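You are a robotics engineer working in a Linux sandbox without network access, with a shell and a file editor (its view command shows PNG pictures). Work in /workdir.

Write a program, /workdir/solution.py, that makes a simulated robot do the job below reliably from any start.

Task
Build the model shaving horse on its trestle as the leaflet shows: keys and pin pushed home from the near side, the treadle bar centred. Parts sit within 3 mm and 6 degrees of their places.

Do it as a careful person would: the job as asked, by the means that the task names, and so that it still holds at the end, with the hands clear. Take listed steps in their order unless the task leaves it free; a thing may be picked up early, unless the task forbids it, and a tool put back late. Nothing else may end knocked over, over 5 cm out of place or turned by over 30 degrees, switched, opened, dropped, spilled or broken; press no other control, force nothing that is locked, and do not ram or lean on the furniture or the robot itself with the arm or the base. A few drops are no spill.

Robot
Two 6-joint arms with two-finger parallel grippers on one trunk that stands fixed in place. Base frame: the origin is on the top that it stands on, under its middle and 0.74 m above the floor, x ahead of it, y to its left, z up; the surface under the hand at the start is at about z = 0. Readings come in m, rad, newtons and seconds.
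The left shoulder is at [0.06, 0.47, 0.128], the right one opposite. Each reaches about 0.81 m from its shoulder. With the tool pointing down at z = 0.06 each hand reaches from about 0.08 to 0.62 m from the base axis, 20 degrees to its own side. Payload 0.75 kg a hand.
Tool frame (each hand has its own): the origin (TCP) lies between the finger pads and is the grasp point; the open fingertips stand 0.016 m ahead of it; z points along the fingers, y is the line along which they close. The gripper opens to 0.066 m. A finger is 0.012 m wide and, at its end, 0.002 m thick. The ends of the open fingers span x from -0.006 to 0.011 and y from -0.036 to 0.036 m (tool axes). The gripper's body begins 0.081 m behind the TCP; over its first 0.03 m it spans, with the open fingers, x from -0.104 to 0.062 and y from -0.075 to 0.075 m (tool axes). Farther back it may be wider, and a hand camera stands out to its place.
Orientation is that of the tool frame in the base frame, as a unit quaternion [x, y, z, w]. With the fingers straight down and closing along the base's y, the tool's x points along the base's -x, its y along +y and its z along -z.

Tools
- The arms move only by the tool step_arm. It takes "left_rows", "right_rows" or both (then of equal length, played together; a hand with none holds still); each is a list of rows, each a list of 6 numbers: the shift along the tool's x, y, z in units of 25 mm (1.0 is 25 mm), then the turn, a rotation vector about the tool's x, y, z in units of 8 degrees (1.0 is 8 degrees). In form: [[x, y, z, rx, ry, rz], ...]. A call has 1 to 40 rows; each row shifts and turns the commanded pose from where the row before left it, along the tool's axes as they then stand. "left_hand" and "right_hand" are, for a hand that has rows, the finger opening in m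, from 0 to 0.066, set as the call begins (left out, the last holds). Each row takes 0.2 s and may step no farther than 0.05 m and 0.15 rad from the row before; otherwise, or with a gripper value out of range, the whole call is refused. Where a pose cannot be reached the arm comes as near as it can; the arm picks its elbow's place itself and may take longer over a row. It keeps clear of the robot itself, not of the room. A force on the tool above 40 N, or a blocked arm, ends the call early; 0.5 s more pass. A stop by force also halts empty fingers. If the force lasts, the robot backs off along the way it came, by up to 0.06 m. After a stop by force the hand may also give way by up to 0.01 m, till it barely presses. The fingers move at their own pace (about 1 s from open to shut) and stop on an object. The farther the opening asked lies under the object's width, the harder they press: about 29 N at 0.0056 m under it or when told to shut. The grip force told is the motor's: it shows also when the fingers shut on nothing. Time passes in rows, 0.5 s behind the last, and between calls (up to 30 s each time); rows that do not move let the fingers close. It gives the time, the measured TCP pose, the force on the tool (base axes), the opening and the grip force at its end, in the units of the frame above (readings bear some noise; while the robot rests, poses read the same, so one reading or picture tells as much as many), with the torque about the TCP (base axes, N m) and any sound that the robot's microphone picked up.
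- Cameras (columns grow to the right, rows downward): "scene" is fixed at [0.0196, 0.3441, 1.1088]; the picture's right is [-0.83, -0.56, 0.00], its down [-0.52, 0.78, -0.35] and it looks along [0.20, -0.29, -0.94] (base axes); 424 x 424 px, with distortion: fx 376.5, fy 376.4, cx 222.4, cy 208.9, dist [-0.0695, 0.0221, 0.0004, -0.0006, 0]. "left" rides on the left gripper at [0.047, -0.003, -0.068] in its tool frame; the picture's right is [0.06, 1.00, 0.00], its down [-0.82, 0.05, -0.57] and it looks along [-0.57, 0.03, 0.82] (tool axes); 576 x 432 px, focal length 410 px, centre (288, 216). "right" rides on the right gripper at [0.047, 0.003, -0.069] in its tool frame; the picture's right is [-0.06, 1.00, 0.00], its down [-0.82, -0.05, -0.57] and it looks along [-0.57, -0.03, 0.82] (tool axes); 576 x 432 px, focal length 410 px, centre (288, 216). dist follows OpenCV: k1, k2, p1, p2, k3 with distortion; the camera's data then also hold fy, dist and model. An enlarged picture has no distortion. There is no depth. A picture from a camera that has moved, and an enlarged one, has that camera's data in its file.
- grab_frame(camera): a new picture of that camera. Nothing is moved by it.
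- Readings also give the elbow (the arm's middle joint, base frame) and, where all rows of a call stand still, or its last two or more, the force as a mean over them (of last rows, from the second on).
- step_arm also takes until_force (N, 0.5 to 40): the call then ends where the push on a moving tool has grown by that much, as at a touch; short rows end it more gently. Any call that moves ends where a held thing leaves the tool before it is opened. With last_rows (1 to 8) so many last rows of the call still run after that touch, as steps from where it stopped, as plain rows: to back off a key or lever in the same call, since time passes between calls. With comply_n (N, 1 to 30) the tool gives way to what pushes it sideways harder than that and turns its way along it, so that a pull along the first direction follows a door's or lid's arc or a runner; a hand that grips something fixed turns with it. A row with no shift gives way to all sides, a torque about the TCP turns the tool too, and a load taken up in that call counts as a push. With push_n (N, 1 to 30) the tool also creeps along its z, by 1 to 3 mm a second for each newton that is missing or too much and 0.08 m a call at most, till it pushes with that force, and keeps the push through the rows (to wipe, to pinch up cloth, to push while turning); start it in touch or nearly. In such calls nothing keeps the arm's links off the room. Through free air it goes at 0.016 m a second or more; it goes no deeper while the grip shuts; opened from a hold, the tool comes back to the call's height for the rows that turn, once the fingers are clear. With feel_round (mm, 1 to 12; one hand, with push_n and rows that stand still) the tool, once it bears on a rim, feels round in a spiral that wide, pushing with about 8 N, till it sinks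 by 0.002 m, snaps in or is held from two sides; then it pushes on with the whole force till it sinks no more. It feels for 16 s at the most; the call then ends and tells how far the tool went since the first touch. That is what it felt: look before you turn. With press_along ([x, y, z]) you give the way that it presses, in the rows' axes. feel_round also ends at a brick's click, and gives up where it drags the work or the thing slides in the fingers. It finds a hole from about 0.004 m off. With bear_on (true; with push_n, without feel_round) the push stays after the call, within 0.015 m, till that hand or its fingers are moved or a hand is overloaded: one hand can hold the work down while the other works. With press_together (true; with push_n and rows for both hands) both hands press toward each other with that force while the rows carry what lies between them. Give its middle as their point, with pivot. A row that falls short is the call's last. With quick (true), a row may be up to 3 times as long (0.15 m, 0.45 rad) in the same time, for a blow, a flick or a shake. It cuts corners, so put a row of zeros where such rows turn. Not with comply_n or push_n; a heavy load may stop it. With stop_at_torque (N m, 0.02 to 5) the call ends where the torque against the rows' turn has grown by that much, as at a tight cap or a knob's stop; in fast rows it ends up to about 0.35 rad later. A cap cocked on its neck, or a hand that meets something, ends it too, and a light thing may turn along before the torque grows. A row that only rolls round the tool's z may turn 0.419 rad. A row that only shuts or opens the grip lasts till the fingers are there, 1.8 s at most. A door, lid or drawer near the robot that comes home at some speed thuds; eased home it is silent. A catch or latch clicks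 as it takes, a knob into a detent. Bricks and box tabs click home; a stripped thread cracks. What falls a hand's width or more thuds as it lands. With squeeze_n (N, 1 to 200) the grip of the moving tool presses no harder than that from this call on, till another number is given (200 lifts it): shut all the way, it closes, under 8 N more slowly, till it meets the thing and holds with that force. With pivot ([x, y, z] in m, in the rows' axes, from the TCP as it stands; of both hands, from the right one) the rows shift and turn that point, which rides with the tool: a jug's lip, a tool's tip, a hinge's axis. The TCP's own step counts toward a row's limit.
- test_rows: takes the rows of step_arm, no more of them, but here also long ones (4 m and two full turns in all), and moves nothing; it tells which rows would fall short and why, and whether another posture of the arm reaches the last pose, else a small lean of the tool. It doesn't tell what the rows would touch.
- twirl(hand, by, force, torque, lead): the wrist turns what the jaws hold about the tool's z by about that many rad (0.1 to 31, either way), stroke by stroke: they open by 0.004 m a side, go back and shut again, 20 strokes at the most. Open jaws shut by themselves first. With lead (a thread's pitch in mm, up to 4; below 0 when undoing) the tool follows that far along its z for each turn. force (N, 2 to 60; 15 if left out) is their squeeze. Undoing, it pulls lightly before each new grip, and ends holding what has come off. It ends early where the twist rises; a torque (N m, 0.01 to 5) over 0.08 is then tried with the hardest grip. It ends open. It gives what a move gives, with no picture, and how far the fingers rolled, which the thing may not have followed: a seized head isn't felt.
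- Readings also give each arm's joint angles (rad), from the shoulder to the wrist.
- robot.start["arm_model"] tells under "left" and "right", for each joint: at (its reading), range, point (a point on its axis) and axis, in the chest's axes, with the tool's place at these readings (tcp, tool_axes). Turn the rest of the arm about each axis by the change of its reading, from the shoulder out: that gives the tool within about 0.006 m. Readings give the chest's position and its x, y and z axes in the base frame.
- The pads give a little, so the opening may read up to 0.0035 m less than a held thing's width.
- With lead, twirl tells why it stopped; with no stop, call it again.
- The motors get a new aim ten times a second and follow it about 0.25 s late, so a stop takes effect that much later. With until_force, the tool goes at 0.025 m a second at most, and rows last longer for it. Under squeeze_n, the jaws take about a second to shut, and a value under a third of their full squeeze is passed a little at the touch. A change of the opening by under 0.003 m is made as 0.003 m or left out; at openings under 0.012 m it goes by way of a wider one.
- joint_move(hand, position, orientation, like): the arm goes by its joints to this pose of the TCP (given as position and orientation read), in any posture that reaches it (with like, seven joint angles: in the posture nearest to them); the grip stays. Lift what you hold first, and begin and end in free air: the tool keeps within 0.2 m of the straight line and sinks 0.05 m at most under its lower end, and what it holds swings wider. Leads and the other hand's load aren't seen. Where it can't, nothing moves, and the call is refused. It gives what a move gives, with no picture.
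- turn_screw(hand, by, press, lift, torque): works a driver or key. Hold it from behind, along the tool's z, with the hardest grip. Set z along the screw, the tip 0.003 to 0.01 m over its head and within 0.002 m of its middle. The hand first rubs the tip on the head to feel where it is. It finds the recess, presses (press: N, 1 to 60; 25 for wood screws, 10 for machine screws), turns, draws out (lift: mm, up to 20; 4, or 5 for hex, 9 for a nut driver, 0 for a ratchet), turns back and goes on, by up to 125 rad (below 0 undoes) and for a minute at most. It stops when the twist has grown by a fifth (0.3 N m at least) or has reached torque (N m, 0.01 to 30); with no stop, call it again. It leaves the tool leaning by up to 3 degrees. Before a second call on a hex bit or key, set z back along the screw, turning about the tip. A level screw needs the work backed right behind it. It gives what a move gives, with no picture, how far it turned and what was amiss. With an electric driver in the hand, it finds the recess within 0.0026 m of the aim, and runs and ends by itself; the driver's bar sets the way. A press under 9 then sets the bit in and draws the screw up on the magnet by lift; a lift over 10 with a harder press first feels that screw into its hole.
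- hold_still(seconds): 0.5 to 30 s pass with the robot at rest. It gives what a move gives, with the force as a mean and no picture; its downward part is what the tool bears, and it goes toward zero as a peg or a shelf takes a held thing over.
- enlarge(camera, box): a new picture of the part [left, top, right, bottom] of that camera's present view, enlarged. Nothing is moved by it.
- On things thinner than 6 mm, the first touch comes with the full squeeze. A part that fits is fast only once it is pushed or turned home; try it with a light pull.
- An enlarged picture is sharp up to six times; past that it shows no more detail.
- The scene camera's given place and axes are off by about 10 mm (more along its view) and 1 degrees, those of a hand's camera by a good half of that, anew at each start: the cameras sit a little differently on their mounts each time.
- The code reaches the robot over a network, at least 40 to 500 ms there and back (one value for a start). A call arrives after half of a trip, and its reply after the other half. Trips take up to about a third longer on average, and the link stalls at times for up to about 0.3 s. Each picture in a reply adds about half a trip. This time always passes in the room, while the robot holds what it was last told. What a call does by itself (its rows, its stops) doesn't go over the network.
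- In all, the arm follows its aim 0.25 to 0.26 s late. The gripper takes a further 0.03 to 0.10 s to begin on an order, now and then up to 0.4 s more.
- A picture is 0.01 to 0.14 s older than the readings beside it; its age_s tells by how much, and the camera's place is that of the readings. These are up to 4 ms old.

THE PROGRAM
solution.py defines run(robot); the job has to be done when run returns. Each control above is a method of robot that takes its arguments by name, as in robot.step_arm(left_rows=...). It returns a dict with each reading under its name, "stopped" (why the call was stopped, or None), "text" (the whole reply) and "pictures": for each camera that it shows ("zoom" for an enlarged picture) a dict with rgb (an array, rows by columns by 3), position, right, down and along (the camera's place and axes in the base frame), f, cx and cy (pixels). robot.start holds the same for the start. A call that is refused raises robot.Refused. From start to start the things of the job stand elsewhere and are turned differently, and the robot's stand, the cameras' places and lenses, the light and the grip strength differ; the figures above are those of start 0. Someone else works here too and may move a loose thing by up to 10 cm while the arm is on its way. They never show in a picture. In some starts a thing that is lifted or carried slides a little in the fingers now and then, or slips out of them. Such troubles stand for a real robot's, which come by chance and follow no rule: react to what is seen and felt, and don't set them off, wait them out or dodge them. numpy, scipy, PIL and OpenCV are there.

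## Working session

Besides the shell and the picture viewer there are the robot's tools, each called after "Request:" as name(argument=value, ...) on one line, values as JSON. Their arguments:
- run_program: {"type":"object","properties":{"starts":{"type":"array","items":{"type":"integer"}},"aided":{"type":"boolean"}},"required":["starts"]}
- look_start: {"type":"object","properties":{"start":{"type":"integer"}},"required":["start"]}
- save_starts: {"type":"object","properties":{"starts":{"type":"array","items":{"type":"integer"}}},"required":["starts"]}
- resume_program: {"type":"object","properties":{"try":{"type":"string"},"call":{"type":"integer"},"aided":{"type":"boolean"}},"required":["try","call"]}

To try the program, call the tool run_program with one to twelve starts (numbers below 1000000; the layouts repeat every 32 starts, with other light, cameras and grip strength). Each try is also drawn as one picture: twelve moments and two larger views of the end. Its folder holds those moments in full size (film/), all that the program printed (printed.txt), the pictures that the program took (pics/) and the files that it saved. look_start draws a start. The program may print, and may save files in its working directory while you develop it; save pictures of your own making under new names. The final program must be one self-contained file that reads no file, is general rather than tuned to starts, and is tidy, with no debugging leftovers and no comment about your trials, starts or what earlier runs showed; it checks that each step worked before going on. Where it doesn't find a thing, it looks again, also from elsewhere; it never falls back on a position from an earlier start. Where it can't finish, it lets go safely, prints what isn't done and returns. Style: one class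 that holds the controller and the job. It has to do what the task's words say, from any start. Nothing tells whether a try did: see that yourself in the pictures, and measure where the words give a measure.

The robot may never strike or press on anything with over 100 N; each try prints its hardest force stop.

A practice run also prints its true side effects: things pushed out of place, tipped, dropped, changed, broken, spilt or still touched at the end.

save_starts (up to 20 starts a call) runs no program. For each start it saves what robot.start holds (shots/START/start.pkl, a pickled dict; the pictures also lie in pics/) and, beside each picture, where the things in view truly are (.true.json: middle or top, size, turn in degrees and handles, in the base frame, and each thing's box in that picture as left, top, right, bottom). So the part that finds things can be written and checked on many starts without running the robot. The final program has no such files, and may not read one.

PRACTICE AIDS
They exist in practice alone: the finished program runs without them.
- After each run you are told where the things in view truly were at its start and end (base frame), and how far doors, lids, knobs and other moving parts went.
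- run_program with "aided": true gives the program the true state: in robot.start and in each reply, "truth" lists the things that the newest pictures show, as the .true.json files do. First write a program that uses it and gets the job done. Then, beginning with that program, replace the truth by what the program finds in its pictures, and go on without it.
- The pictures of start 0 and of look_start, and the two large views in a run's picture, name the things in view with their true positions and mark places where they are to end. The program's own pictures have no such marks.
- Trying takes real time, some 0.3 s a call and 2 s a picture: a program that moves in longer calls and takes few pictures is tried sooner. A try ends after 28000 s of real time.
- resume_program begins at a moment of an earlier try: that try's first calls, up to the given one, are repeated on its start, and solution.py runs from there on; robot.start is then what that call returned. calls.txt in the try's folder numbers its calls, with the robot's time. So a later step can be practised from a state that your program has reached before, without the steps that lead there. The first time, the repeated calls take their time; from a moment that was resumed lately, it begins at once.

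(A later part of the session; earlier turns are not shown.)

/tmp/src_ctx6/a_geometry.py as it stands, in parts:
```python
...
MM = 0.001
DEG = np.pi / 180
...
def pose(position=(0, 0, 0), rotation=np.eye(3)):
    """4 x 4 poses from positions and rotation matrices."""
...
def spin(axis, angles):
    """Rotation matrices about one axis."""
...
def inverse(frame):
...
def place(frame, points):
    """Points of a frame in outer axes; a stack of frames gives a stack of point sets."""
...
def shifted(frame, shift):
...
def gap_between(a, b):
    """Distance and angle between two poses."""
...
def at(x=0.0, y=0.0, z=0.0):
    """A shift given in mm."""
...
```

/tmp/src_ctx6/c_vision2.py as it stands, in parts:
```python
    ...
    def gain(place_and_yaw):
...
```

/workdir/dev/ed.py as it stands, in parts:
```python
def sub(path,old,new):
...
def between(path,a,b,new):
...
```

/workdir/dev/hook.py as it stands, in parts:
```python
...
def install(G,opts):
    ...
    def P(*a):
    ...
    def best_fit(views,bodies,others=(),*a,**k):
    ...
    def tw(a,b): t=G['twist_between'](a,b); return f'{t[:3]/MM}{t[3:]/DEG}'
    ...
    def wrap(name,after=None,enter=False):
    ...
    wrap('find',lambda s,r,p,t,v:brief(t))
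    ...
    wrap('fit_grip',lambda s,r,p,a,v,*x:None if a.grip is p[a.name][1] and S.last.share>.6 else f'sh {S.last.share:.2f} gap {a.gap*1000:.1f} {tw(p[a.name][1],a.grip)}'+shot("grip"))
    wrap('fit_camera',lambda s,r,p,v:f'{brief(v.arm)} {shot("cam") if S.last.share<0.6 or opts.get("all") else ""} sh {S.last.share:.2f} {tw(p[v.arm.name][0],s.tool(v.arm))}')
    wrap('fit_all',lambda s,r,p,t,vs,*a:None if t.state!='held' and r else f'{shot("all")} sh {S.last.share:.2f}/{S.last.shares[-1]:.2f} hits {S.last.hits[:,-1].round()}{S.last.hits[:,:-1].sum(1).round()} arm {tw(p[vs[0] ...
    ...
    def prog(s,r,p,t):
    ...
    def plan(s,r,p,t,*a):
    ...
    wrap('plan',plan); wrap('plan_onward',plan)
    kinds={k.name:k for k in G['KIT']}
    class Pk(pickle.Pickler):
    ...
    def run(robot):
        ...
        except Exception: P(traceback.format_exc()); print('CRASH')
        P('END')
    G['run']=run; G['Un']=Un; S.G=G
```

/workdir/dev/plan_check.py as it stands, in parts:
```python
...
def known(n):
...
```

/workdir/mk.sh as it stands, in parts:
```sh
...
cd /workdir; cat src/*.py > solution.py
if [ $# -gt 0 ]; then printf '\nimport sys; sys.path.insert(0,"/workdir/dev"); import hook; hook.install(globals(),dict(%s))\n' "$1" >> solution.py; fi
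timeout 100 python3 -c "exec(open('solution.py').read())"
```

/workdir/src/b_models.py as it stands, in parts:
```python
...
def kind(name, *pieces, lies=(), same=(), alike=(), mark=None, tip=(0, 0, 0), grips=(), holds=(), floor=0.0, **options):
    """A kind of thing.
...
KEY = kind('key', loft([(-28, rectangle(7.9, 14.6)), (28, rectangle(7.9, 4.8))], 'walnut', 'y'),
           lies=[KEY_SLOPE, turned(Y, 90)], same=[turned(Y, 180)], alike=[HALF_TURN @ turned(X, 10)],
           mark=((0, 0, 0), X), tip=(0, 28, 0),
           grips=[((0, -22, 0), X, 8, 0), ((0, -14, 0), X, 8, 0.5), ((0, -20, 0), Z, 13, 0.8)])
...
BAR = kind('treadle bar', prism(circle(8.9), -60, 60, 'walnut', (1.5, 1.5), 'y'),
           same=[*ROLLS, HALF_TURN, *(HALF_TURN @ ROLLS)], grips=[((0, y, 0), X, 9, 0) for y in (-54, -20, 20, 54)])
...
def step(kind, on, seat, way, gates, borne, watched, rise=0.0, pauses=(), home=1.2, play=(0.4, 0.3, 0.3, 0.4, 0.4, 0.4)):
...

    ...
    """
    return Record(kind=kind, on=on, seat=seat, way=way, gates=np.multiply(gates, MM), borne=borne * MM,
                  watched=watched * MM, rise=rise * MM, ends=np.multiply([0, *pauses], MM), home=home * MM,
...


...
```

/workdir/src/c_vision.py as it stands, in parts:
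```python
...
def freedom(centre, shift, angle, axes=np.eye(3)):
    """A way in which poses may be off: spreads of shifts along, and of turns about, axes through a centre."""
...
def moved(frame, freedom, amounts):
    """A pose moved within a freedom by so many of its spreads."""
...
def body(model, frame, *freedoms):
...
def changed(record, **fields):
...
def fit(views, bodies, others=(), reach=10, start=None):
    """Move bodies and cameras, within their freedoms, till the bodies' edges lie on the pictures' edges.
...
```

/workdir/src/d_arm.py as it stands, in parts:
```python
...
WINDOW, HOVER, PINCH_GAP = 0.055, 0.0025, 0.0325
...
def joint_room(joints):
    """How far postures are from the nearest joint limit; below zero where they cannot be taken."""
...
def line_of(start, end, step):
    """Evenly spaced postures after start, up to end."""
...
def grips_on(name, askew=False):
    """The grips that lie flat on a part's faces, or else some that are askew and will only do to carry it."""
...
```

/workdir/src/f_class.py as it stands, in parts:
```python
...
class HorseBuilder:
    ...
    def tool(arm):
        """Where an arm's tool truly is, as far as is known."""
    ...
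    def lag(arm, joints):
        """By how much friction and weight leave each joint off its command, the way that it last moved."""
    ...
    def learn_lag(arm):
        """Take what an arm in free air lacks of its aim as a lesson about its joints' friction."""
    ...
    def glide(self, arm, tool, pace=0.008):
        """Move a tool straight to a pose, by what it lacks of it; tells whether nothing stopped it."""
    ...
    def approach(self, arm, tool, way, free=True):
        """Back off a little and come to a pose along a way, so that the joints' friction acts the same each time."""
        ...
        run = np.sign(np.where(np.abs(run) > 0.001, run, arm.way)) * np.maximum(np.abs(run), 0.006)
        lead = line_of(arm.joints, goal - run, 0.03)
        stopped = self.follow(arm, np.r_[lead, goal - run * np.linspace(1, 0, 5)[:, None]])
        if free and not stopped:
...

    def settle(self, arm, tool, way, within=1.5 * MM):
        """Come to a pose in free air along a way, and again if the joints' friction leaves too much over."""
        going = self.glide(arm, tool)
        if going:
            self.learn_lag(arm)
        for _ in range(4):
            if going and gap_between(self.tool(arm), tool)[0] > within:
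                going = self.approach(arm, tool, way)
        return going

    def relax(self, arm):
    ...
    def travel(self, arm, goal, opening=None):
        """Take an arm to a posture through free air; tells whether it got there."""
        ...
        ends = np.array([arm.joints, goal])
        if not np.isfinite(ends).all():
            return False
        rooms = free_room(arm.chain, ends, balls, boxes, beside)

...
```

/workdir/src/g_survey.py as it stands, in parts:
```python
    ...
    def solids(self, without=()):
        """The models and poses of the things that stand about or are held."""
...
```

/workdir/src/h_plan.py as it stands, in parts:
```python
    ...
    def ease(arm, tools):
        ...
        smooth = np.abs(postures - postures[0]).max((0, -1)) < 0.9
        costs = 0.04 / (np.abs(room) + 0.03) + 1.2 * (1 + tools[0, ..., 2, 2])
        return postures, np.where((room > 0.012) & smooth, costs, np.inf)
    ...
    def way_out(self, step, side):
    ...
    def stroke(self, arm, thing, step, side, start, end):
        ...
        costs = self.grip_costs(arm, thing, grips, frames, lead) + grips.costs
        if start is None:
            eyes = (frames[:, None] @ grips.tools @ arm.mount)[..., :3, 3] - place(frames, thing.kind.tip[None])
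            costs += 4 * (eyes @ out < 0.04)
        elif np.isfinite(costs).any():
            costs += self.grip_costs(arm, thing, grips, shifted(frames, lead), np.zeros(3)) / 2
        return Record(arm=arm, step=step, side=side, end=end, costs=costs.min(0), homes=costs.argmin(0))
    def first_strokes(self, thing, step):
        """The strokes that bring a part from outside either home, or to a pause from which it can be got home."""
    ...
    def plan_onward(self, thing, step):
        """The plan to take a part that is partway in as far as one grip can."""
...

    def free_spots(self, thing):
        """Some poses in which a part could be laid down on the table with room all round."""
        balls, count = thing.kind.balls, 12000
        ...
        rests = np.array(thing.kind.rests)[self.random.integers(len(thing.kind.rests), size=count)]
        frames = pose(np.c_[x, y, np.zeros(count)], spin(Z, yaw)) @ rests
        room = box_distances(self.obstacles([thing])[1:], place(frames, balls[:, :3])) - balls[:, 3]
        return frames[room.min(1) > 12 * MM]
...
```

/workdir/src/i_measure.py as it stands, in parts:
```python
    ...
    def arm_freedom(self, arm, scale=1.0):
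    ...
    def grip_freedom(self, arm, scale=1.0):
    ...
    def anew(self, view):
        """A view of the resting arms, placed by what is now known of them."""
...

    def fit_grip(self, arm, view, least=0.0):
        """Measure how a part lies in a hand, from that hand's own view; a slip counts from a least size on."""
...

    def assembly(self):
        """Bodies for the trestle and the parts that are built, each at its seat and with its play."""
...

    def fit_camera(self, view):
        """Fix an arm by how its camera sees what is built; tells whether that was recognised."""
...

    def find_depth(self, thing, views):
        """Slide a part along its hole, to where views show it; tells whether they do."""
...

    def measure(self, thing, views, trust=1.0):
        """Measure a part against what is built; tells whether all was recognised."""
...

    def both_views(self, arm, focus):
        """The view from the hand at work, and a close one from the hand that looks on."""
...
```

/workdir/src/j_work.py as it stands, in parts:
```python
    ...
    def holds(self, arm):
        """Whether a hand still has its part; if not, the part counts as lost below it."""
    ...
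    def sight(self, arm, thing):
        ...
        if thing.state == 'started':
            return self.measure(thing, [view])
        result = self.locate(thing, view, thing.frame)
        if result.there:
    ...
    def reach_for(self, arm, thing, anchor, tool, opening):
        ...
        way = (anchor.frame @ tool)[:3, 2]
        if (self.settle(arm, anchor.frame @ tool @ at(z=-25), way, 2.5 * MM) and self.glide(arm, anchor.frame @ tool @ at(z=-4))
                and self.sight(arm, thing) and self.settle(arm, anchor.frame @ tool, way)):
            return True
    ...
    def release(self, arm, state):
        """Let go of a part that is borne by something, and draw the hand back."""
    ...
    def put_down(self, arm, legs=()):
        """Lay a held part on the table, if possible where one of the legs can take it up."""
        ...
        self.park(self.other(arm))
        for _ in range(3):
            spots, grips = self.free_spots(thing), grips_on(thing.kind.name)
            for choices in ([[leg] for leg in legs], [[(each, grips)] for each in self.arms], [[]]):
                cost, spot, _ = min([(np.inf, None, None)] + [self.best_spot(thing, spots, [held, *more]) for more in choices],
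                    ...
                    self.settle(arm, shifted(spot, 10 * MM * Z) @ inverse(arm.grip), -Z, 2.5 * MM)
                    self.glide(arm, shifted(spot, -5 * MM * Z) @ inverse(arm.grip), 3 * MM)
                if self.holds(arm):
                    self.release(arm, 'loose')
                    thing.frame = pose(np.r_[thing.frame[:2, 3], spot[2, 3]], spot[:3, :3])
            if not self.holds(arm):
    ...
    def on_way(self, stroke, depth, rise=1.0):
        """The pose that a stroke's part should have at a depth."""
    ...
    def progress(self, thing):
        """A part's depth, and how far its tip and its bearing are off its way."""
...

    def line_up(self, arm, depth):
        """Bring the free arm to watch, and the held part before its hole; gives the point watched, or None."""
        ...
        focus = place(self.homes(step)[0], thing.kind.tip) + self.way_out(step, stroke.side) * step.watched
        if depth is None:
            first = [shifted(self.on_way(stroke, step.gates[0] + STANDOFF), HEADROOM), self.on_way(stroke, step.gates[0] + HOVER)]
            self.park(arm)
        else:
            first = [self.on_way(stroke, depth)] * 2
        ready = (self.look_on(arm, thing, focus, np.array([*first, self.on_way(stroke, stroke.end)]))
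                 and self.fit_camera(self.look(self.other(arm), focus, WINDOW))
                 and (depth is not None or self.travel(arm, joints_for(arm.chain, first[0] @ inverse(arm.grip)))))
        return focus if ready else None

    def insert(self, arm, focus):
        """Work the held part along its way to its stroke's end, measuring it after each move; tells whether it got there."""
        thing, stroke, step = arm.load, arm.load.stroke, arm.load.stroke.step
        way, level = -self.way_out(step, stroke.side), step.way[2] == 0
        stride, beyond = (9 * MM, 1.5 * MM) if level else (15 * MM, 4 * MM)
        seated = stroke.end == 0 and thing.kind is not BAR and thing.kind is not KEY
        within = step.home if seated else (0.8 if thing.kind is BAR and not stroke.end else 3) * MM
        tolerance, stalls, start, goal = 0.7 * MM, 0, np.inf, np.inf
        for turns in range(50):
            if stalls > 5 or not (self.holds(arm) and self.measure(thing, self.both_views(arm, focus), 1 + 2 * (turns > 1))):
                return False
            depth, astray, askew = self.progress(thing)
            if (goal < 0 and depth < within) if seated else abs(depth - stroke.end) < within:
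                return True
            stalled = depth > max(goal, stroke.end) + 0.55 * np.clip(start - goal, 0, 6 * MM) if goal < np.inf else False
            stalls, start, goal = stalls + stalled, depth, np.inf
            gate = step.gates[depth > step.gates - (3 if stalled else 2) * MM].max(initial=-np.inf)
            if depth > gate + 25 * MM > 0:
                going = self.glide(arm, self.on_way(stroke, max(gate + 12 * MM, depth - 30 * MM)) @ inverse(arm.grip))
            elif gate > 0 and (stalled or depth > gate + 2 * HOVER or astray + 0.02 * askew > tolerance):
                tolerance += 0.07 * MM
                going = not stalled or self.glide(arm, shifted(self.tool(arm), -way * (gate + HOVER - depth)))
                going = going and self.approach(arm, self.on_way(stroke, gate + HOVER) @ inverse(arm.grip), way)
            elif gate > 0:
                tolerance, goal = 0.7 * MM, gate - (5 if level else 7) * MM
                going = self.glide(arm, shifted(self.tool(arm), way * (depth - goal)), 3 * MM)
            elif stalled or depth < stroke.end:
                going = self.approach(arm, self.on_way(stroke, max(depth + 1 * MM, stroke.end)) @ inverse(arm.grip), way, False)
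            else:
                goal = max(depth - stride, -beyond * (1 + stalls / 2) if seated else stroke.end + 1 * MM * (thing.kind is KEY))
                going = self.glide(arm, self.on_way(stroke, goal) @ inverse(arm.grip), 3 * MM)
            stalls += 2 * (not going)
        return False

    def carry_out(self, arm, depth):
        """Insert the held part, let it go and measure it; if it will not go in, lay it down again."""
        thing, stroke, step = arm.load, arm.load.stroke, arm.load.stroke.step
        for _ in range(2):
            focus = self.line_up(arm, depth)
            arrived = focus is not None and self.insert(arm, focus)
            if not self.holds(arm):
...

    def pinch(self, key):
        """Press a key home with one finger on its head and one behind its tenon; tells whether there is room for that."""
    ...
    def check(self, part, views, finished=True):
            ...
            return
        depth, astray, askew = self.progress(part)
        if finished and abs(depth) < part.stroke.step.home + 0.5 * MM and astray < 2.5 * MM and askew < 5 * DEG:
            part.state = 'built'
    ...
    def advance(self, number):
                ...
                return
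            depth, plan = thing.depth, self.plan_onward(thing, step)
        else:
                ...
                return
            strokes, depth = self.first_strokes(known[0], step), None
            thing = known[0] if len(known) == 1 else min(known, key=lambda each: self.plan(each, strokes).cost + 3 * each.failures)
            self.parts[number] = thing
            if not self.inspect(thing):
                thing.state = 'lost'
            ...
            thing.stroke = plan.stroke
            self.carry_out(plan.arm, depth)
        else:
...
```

View /tmp/m.png

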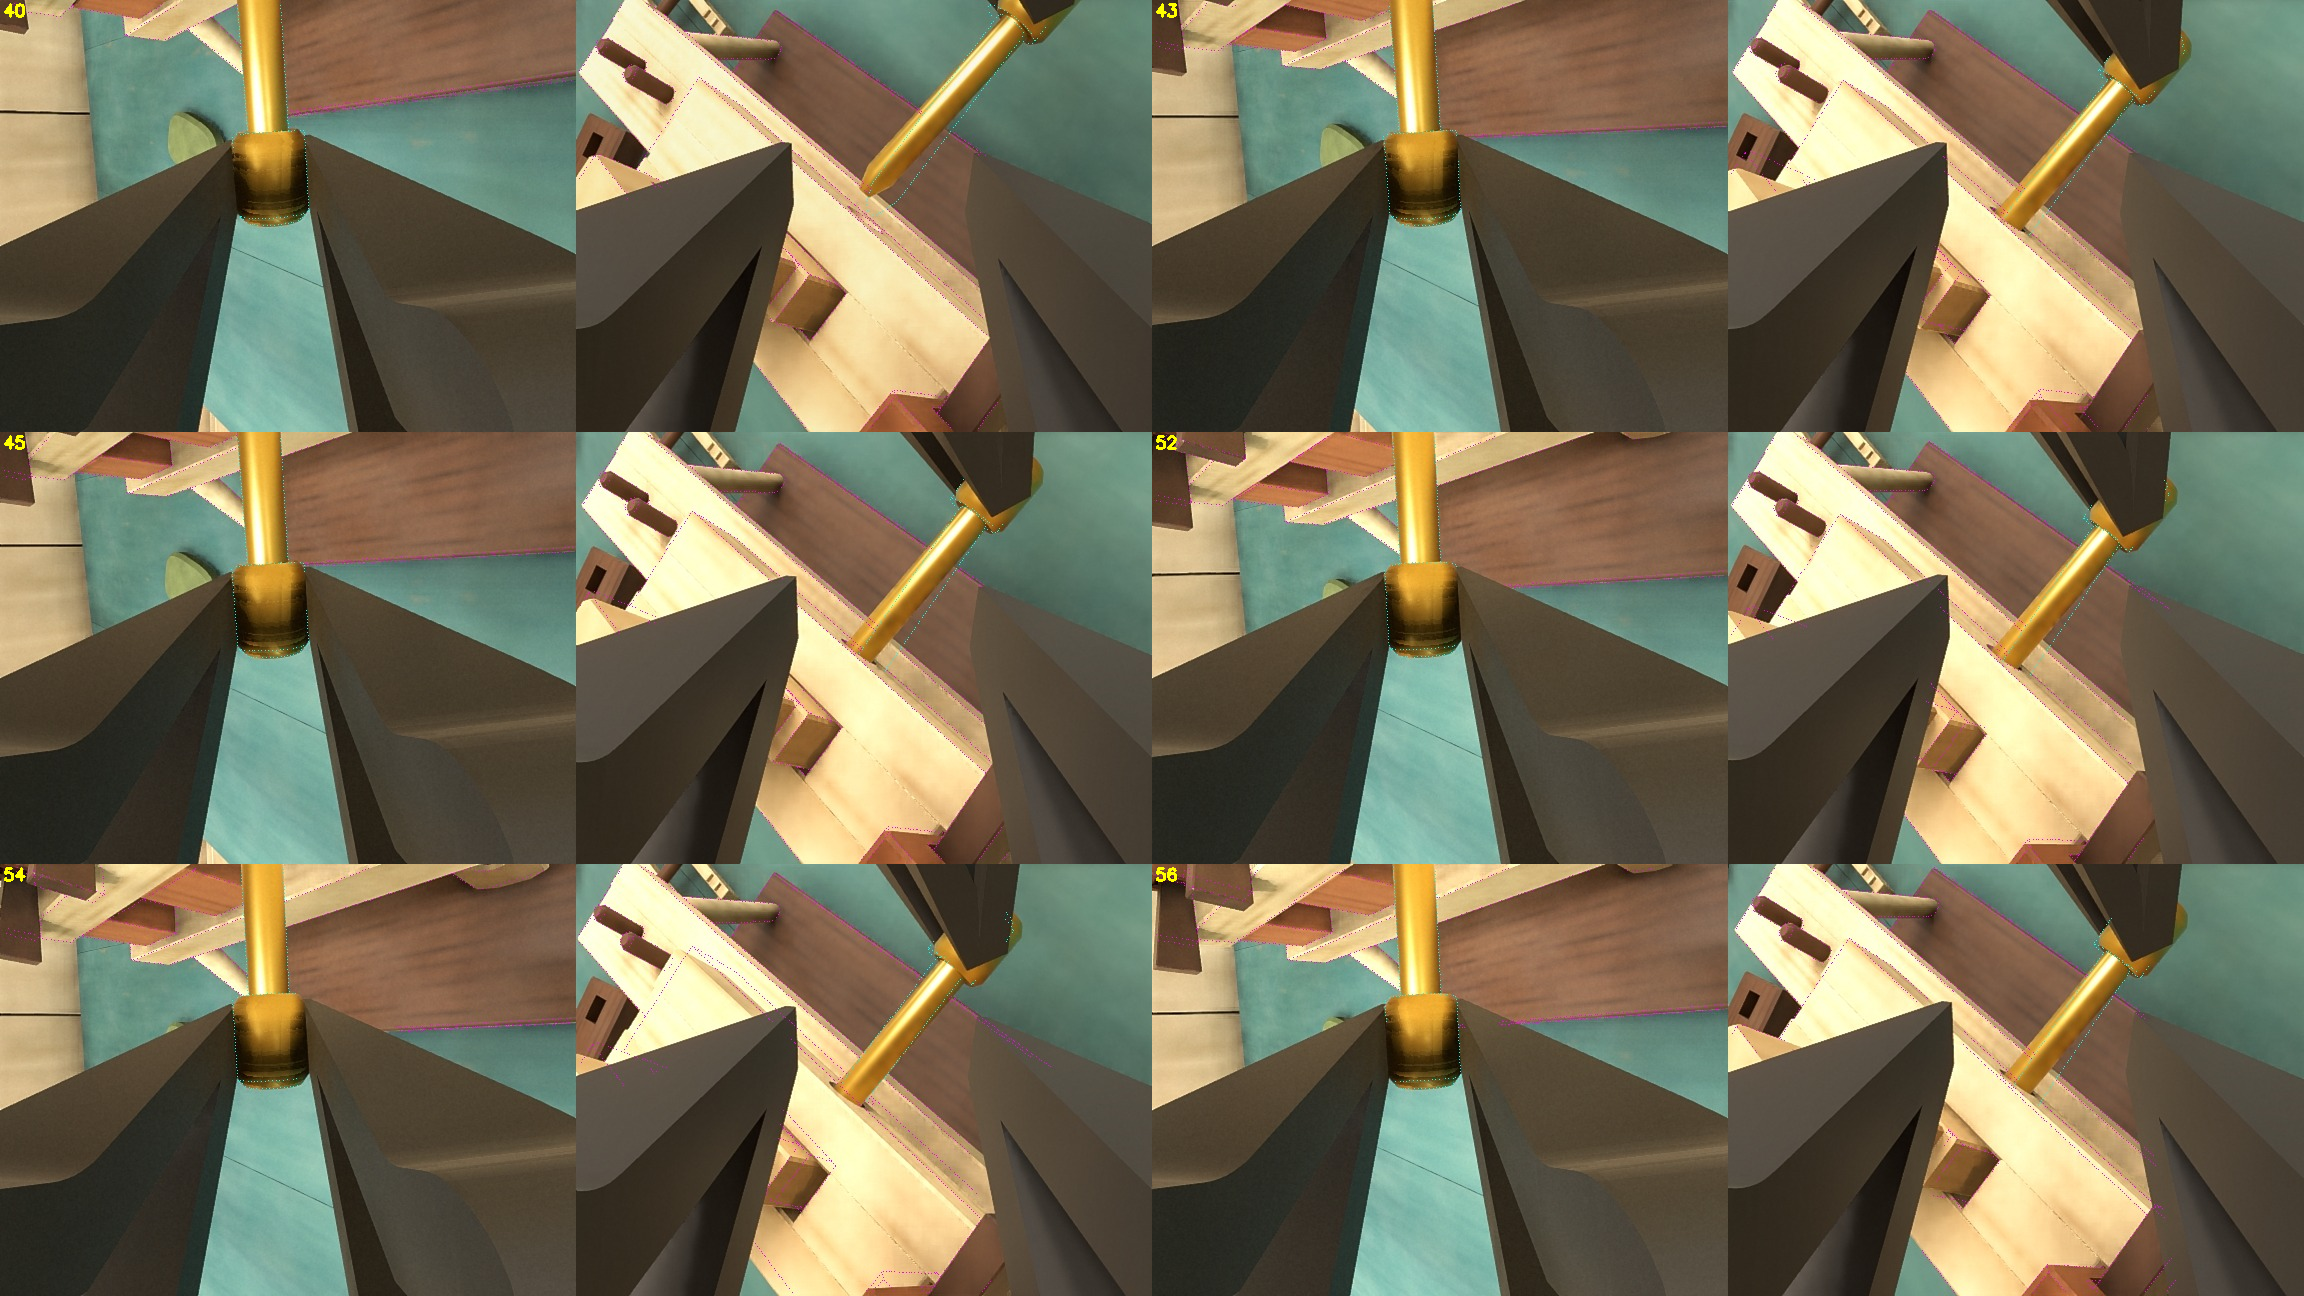

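```bash
cd /workdir && cat > /tmp/e.py <<'EOF'
import sys; sys.path.insert(0,'/workdir/dev')
from ed import *
# planning
sub('src/h_plan.py',"costs = 0.04 / (np.abs(room) + 0.03) + 1.2","costs = 0.045 / (np.abs(room) + 0.005) + 1.2")
sub('src/h_plan.py','''        if start is None:
            eyes = (frames[:, None] @ grips.tools @ arm.mount)[..., :3, 3] - place(frames, thing.kind.tip[None])
            costs += 4 * (eyes @ out < 0.04)
        elif np.isfinite(costs).any():
''','''        if start is None and step.level:
            mouths = pose(place(frames, thing.kind.tip[None]) + out * (step.watched - step.gates[0]))
            mouths = (inverse(frames[:, None] @ grips.tools @ arm.mount) @ mouths)[..., :3, 3]
            costs += 4 * (np.abs(mouths[..., 1]) > 0.46 * mouths[..., 2])
        elif start is not None and np.isfinite(costs).any():
''')
sub('src/b_models.py',"way=way, gates=","way=way, level=way[2] == 0, gates=")
sub('src/h_plan.py','''        frames = pose(np.c_[x, y, np.zeros(count)], spin(Z, yaw)) @ rests
''','''        frames = pose(np.c_[x, y, np.full(count, height)], spin(Z, yaw)) @ rests @ self.random.choice(thing.kind.same, count)
''')
sub('src/h_plan.py','''    def free_spots(self, thing):
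        """Some poses in which a part could be laid down on the table with room all round."""''','''    def free_spots(self, thing, height=0.0):
        """Some poses in which a part could be let go at a height over the table, with room all round."""''')
sub('src/j_work.py','''        for _ in range(3):
            spots, grips = self.free_spots(thing), grips_on(thing.kind.name)
''','''        for height in np.multiply([0, 0, 4, 8, 15, 30], MM):
            spots, grips = self.free_spots(thing, height), grips_on(thing.kind.name)
''')
sub('src/j_work.py',"self.glide(arm, shifted(spot, -5 * MM * Z) @ inverse(arm.grip), 3 * MM)","self.glide(arm, shifted(spot, -4 * MM * Z) @ inverse(arm.grip), 3 * MM)")
sub('src/j_work.py',"pose(np.r_[thing.frame[:2, 3], spot[2, 3]], spot[:3, :3])","pose(np.r_[thing.frame[:2, 3], spot[2, 3] - height], spot[:3, :3])")
sub('src/f_class.py',"        if not np.isfinite(ends).all():\n","        if joint_room(goal) < -0.01:\n")
# hovering
sub('src/f_class.py','''    def settle(self, arm, tool, way, within=1.5 * MM):
        """Come to a pose in free air along a way, and again if the joints' friction leaves too much over."""
        going = self.glide(arm, tool)
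        if going:
            self.learn_lag(arm)
        for _ in range(4):
            if going and gap_between(self.tool(arm), tool)[0] > within:
                going = self.approach(arm, tool, way)
        return going
''','''    def settle(self, arm, tool, way, within=1.2 * MM):
        """Come to a pose in free air along a way, and again if the joints' friction leaves too much over."""
        for _ in range(4):
            if not self.approach(arm, tool, way):
                return False
            if gap_between(self.tool(arm), tool)[0] < within:
                break
        return True
''')
sub('src/f_class.py','''        lead = line_of(arm.joints, goal - run, 0.03)
''','''        lead = line_of(arm.joints, goal - run, 0.02)
''')
# measuring
between('src/i_measure.py',"    def fit_grip(self","    def assembly(",'''    def fit_grip(self, arm, view, gain=-1.0):
        """Measure how a part lies in a hand, from that hand's own view, if more of it is then matched by some gain."""
        view, others, best = self.anew(view), self.solids([arm.load]), None
        for scale, reach, tries in ((1, 12, 3), (4, 22, 12)):
            held = body(arm.load.kind.model, self.tool(arm) @ arm.grip, self.grip_freedom(arm, scale))
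            result = best_fit([view], [held], others, reach, tries, arm.grip_share)
            best = result if best is None or result.merit > 1.05 * best.merit else best
            if best.share >= arm.grip_share:
                break
        arm.grip_share = min(0.9 * best.share, 0.7)
        if best.share > fit([view], [changed(held, freedoms=[self.grip_freedom(arm, 0.05)])], others, 2).share + gain:
            arm.grip = inverse(self.tool(arm)) @ best.frames[0]

    def fit_load(self, arm, view):
        """Fix an arm by where the other hand's camera sees what it holds."""
        error = freedom(self.tool(arm)[:3, 3], 2 * MM, 0.7 * DEG)
        held = body(arm.load.kind.model, self.tool(arm) @ arm.grip, error, self.grip_freedom(arm, 0.3))
        result = best_fit([self.anew(view)], [held], self.solids([arm.load]), 12, 10, 0.72)
        if result.share > 0.5 and result.hits.sum() > 12:
            arm.fix = result.frames[0] @ inverse(held.frame) @ arm.fix

''')
between('src/i_measure.py',"    def fit_camera(self","    def find_depth(",'''    def fit_camera(self, view, more=()):
        """Fix an arm by how its camera sees what is built, and maybe more; tells whether that was recognised."""
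        view, error, things = self.anew(view), self.arm_freedom(view.arm, 1.3), [*self.built, *more]
        bodies = [body(thing.kind.model, thing.frame, error) for thing in things]
        result = best_fit([view], bodies, self.solids(things), 16, 10, 0.65)
        if result.share > 0.42:
            view.arm.fix = inverse(moved(np.eye(4), error, result.amounts)) @ view.arm.fix
        return result.share > 0.42

    def fit_all(self, thing, views):
        """Fit the hands, what is built and a part that is held or in its hole to views; tells whether all was recognised."""
        arm, bodies = views[0].arm, self.assembly()
        if arm.load:
            self.fit_load(arm, views[1])
        views = [changed(self.anew(view), freedoms=[self.arm_freedom(view.arm, 0.7)]) for view in views]
        if arm.load:
            slip = self.grip_freedom(arm, 0.6 if thing.depth > thing.stroke.step.gates[0] - 10 * MM else 0.3)
            bodies.append(body(thing.kind.model, self.tool(arm) @ arm.grip, *views[0].freedoms, slip))
        result = best_fit(views, bodies, self.solids(self.built + [thing] * bool(arm.load)), 6, 3, 0.6)
        if min(result.share, result.shares[-1] if arm.load else 1) < 0.4:
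            return False
        for view, fitted in zip(views, result.views):
            view.arm.fix = fitted.frame @ inverse(view.frame) @ view.arm.fix
        for each, frame in zip([*self.built, thing], result.frames):
            each.frame = frame
        if arm.load:
            arm.grip = inverse(self.tool(arm)) @ thing.frame
        return bool(arm.load) or self.find_depth(thing, [self.anew(view) for view in views])

''')
between('src/i_measure.py',"    def measure(self","    def both_views(",'''    def measure(self, thing, views):
        """Measure a part against what is built; tells whether all was recognised."""
        for view in views:
            if view.arm.load:
                self.fit_grip(view.arm, view, 0.1)
            if gap_between(view.arm.fix, np.eye(4))[0] == 0:
                self.fit_camera(view)
        return self.fit_all(thing, views) or (all([self.fit_camera(view) for view in views]) and self.fit_all(thing, views))

''')
sub('src/j_work.py',"            return self.measure(thing, [view])\n","            return self.fit_camera(view, [thing])\n")
sub('src/j_work.py','''        if (self.settle(arm, anchor.frame @ tool @ at(z=-25), way, 2.5 * MM) and self.glide(arm, anchor.frame @ tool @ at(z=-4))
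''','''        if (self.settle(arm, anchor.frame @ tool @ at(z=-25), way, 1.8 * MM) and self.glide(arm, anchor.frame @ tool @ at(z=-5))
''')
between('src/j_work.py',"    def insert(self","    def pinch(",'''    def insert(self, arm, focus):
        """Work the held part along its way to its stroke's end, measuring it after each move; tells whether it got there."""
        thing, stroke, step = arm.load, arm.load.stroke, arm.load.stroke.step
        way = -self.way_out(step, stroke.side)
        probe, stride, beyond = np.multiply((5, 9, 1.5) if step.level else (7, 15, 4), MM)
        seated = stroke.end == 0 and thing.kind is not BAR and thing.kind is not KEY
        within = step.home if seated else (0.8 if thing.kind is BAR and not stroke.end else 3) * MM
        tolerance, stalls, start, goal = 0.7 * MM, 0, np.inf, np.inf

        def tool_for(depth):
            return self.on_way(stroke, depth) @ inverse(arm.grip)

        for _ in range(50):
            if stalls > 5 or not (self.holds(arm) and self.measure(thing, self.both_views(arm, focus))):
                return False
            depth, astray, askew = self.progress(thing)
            if (goal < 0 and depth < within) if seated else abs(depth - stroke.end) < within:
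                return True
            stalled = goal < np.inf and depth > max(goal, stroke.end) + 0.6 * np.clip(start - goal, 0, 8 * MM)
            thing.depth, stalls, start, goal = depth, stalls + stalled, depth, np.inf
            gate = step.gates[depth > step.gates - (3 if stalled else 2) * MM].max(initial=-np.inf)
            if depth > gate + 25 * MM > 0:
                going = self.glide(arm, tool_for(max(gate + 12 * MM, depth - 30 * MM)))
            elif gate > 0 and (stalled or depth > gate + 2 * HOVER or astray + 0.02 * askew > tolerance):
                tolerance, going = tolerance + 0.07 * MM, True
                if abs(depth - gate - HOVER) > HOVER:
                    going = self.settle(arm, tool_for(gate + 3 * HOVER), way, 2 * MM)
                going = going and self.settle(arm, tool_for(gate + HOVER), way, 0.9 * MM)
            elif gate > 0:
                tolerance, goal = 0.7 * MM, gate - probe
                going = self.glide(arm, shifted(self.tool(arm), way * (depth - goal)), 3 * MM)
            elif stalled or depth < stroke.end:
                going = self.approach(arm, tool_for(max(depth + 1 * MM, stroke.end)), way, False)
            else:
                goal = max(depth - stride, -beyond * (1 + stalls / 2) if seated else stroke.end + 1 * MM * (thing.kind is KEY))
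                going = self.glide(arm, tool_for(goal), 3 * MM)
            stalls += 2 * (not going)
        return False

    def carry_out(self, arm):
        """Insert the held part, let it go and measure it; if it will not go in, lay it down again."""
        thing, stroke, step = arm.load, arm.load.stroke, arm.load.stroke.step
        for _ in range(2):
            focus = self.line_up(arm)
            arrived = focus is not None and self.insert(arm, focus)
            if not self.holds(arm):
                return
            thing.frame, thing.failures = self.tool(arm) @ arm.grip, thing.failures + (not arrived)
            thing.depth, astray, _ = self.progress(thing)
            if arrived or (astray < 20 * MM and thing.depth < step.borne):
                self.release(arm, 'started')
                return self.check(thing, self.both_views(arm, place(thing.frame, thing.kind.tip)), thing.kind is not KEY)
            if astray < 20 * MM and thing.depth < step.gates[0] + 2 * HOVER:
                self.glide(arm, shifted(self.tool(arm), self.way_out(step, stroke.side) * (step.gates[0] + 3 * HOVER - thing.depth)))
            thing.depth = np.inf
        self.put_down(arm)

''')
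sub('src/j_work.py',"def line_up(self, arm, depth):","def line_up(self, arm):")
sub('src/j_work.py','''        if depth is None:
            first = [shifted''','''        if thing.depth == np.inf:
            first = [shifted''')
sub('src/j_work.py',"first = [self.on_way(stroke, depth)] * 2","first = [self.on_way(stroke, thing.depth)] * 2")
sub('src/j_work.py',"(depth is not None or self.travel(","(thing.depth < np.inf or self.travel(")
sub('src/j_work.py',"depth, plan = thing.depth, self.plan_onward(thing, step)","plan = self.plan_onward(thing, step)")
sub('src/j_work.py',"strokes, depth = self.first_strokes(known[0], step), None","strokes = self.first_strokes(known[0], step)")
sub('src/j_work.py',"            self.parts[number] = thing\n","            self.parts[number], thing.depth = thing, np.inf\n")
sub('src/j_work.py',"self.carry_out(plan.arm, depth)","self.carry_out(plan.arm)")
sub('src/j_work.py',"abs(depth) < part.stroke.step.home + 0.5 * MM and astray < 2.5 * MM and askew < 5 * DEG:","abs(depth) < step.home + 0.5 * MM and astray < 1.8 * MM + 2 * step.play[0] and askew < 5 * DEG:")
sub('src/j_work.py',"        depth, astray, askew = self.progress(part)\n","        step, (depth, astray, askew) = part.stroke.step, self.progress(part)\n")
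sub('dev/hook.py',"wrap('fit_camera',lambda s,r,p,v:","wrap('fit_load',lambda s,r,p,a,v:None if S.last.share>.72 and G['gap_between'](p[a.name][0],s.tool(a))[0]<.001 else f'sh {S.last.share:.2f} {tw(p[a.name][0],s.tool(a))}')\n    wrap('fit_camera',lambda s,r,p,v,*x:")
sub('dev/hook.py',"    kinds={k.name","""    fo=B.follow; S.moves=[]
    def follow(self,arm,postures,*a,**k):
        j0=arm.joints; r=fo(self,arm,postures,*a,**k)
        S.moves.append(dict(n=S.n,arm=arm.name,by=sys._getframe(1).f_code.co_name,j0=j0,j=arm.joints,aim=arm.aim,way=arm.way,cmd=arm.aim-self.lag(arm,arm.aim),slack=arm.slack,load=arm.load.kind.name if arm.load else '',depth=getattr(arm.load,'depth',0),stop=r,path=np.array(postures)[-6:]))
        return r
    B.follow=follow
    kinds={k.name""")
sub('dev/hook.py',"        P('END')","        P('END'); pickle.dump(S.moves,open('moves.pkl','wb'))")
EOF
python3 /tmp/e.py; ./mk.sh "state='/workdir/runs/028_start3/state726.pkl',n0=726"
```

```text
(no output)
```

Request:
resume_program(try="028_start3", call=726, aided=true)

```text
start 3: the program ran to its end; ended at 1832 s after 181 calls; force stops 0; side effects: none; picture: runs/029_start3/film.png
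truly, at the start (base frame, m): model trestle middle [0.342, 0.025, 0.064], turned -84.0 degrees; cherry riser middle [0.474, 0.131, 0.045], turned 76.0 degrees; cherry riser middle [0.615, 0.489, 0.045], turned -120.0 degrees; slotted bridge middle [0.362, 0.381, 0.01], turned -96.0 degrees; walnut horse head middle [0.466, -0.236, 0.011], turned 19.0 degrees; brass pivot pin middle [0.346, -0.236, 0.016], turned -91.0 degrees; walnut treadle bar middle [0.348, -0.278, 0.016], turned -91.0 degrees; tapered walnut key middle [0.347, -0.32, 0.017], turned -91.0 degrees; tapered walnut key middle [0.187, -0.346, 0.005], turned 54.0 degrees; tapered walnut key middle [0.455, -0.497, 0.005], turned 89.0 degrees; cherry seat board middle [0.454, -0.371, 0.007], turned -137.0 degrees; green leather seat pad middle [0.232, 0.323, 0.008], turned -16.0 degrees; pin rest middle [0.347, -0.32, 0.007], turned -91.0 degrees; leaflet middle [0.637, -0.144, 0.133], turned -91.0 degrees; slotted block middle [0.447, 0.37, 0.012], turned -90.0 degrees
truly, at the end (base frame, m): model trestle middle [0.325, 0.02, 0.064], turned -79.0 degrees; cherry riser middle [0.296, 0.172, 0.136], turned -80.0 degrees; cherry riser middle [0.307, 0.113, 0.136], turned -80.0 degrees; slotted bridge middle [0.312, 0.089, 0.147], turned -80.0 degrees; maple lever middle [0.319, 0.054, 0.116], turned -79.0 degrees; walnut horse head middle [0.466, -0.236, 0.011], turned 19.0 degrees; brass pivot pin middle [0.307, 0.052, 0.146], turned -79.0 degrees; walnut treadle bar middle [0.27, 0.045, 0.04], turned 104.0 degrees; tapered walnut key middle [0.287, 0.171, 0.164], turned -80.0 degrees; tapered walnut key middle [0.307, 0.113, 0.162], turned -80.0 degrees; tapered walnut key middle [0.521, 0.487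, 0.005], turned 157.0 degrees; cherry seat board middle [0.456, -0.433, 0.007], turned -127.0 degrees; green leather seat pad middle [0.232, 0.323, 0.008], turned -16.0 degrees; pin rest middle [0.346, -0.322, 0.007], turned -91.0 degrees; slotted block middle [0.446, 0.37, 0.012], turned -90.0 degrees; paint carton middle [0.319, -0.655, 0.01], turned -86.0 degrees
truly, parts that move: tan card box inner wall turns from 90 (shut) to 0 (open) degrees: -0 at the start, -0 to -0 on the way, -0 at the end
Not in place: treadle bar, head, key, seat, pad.
```

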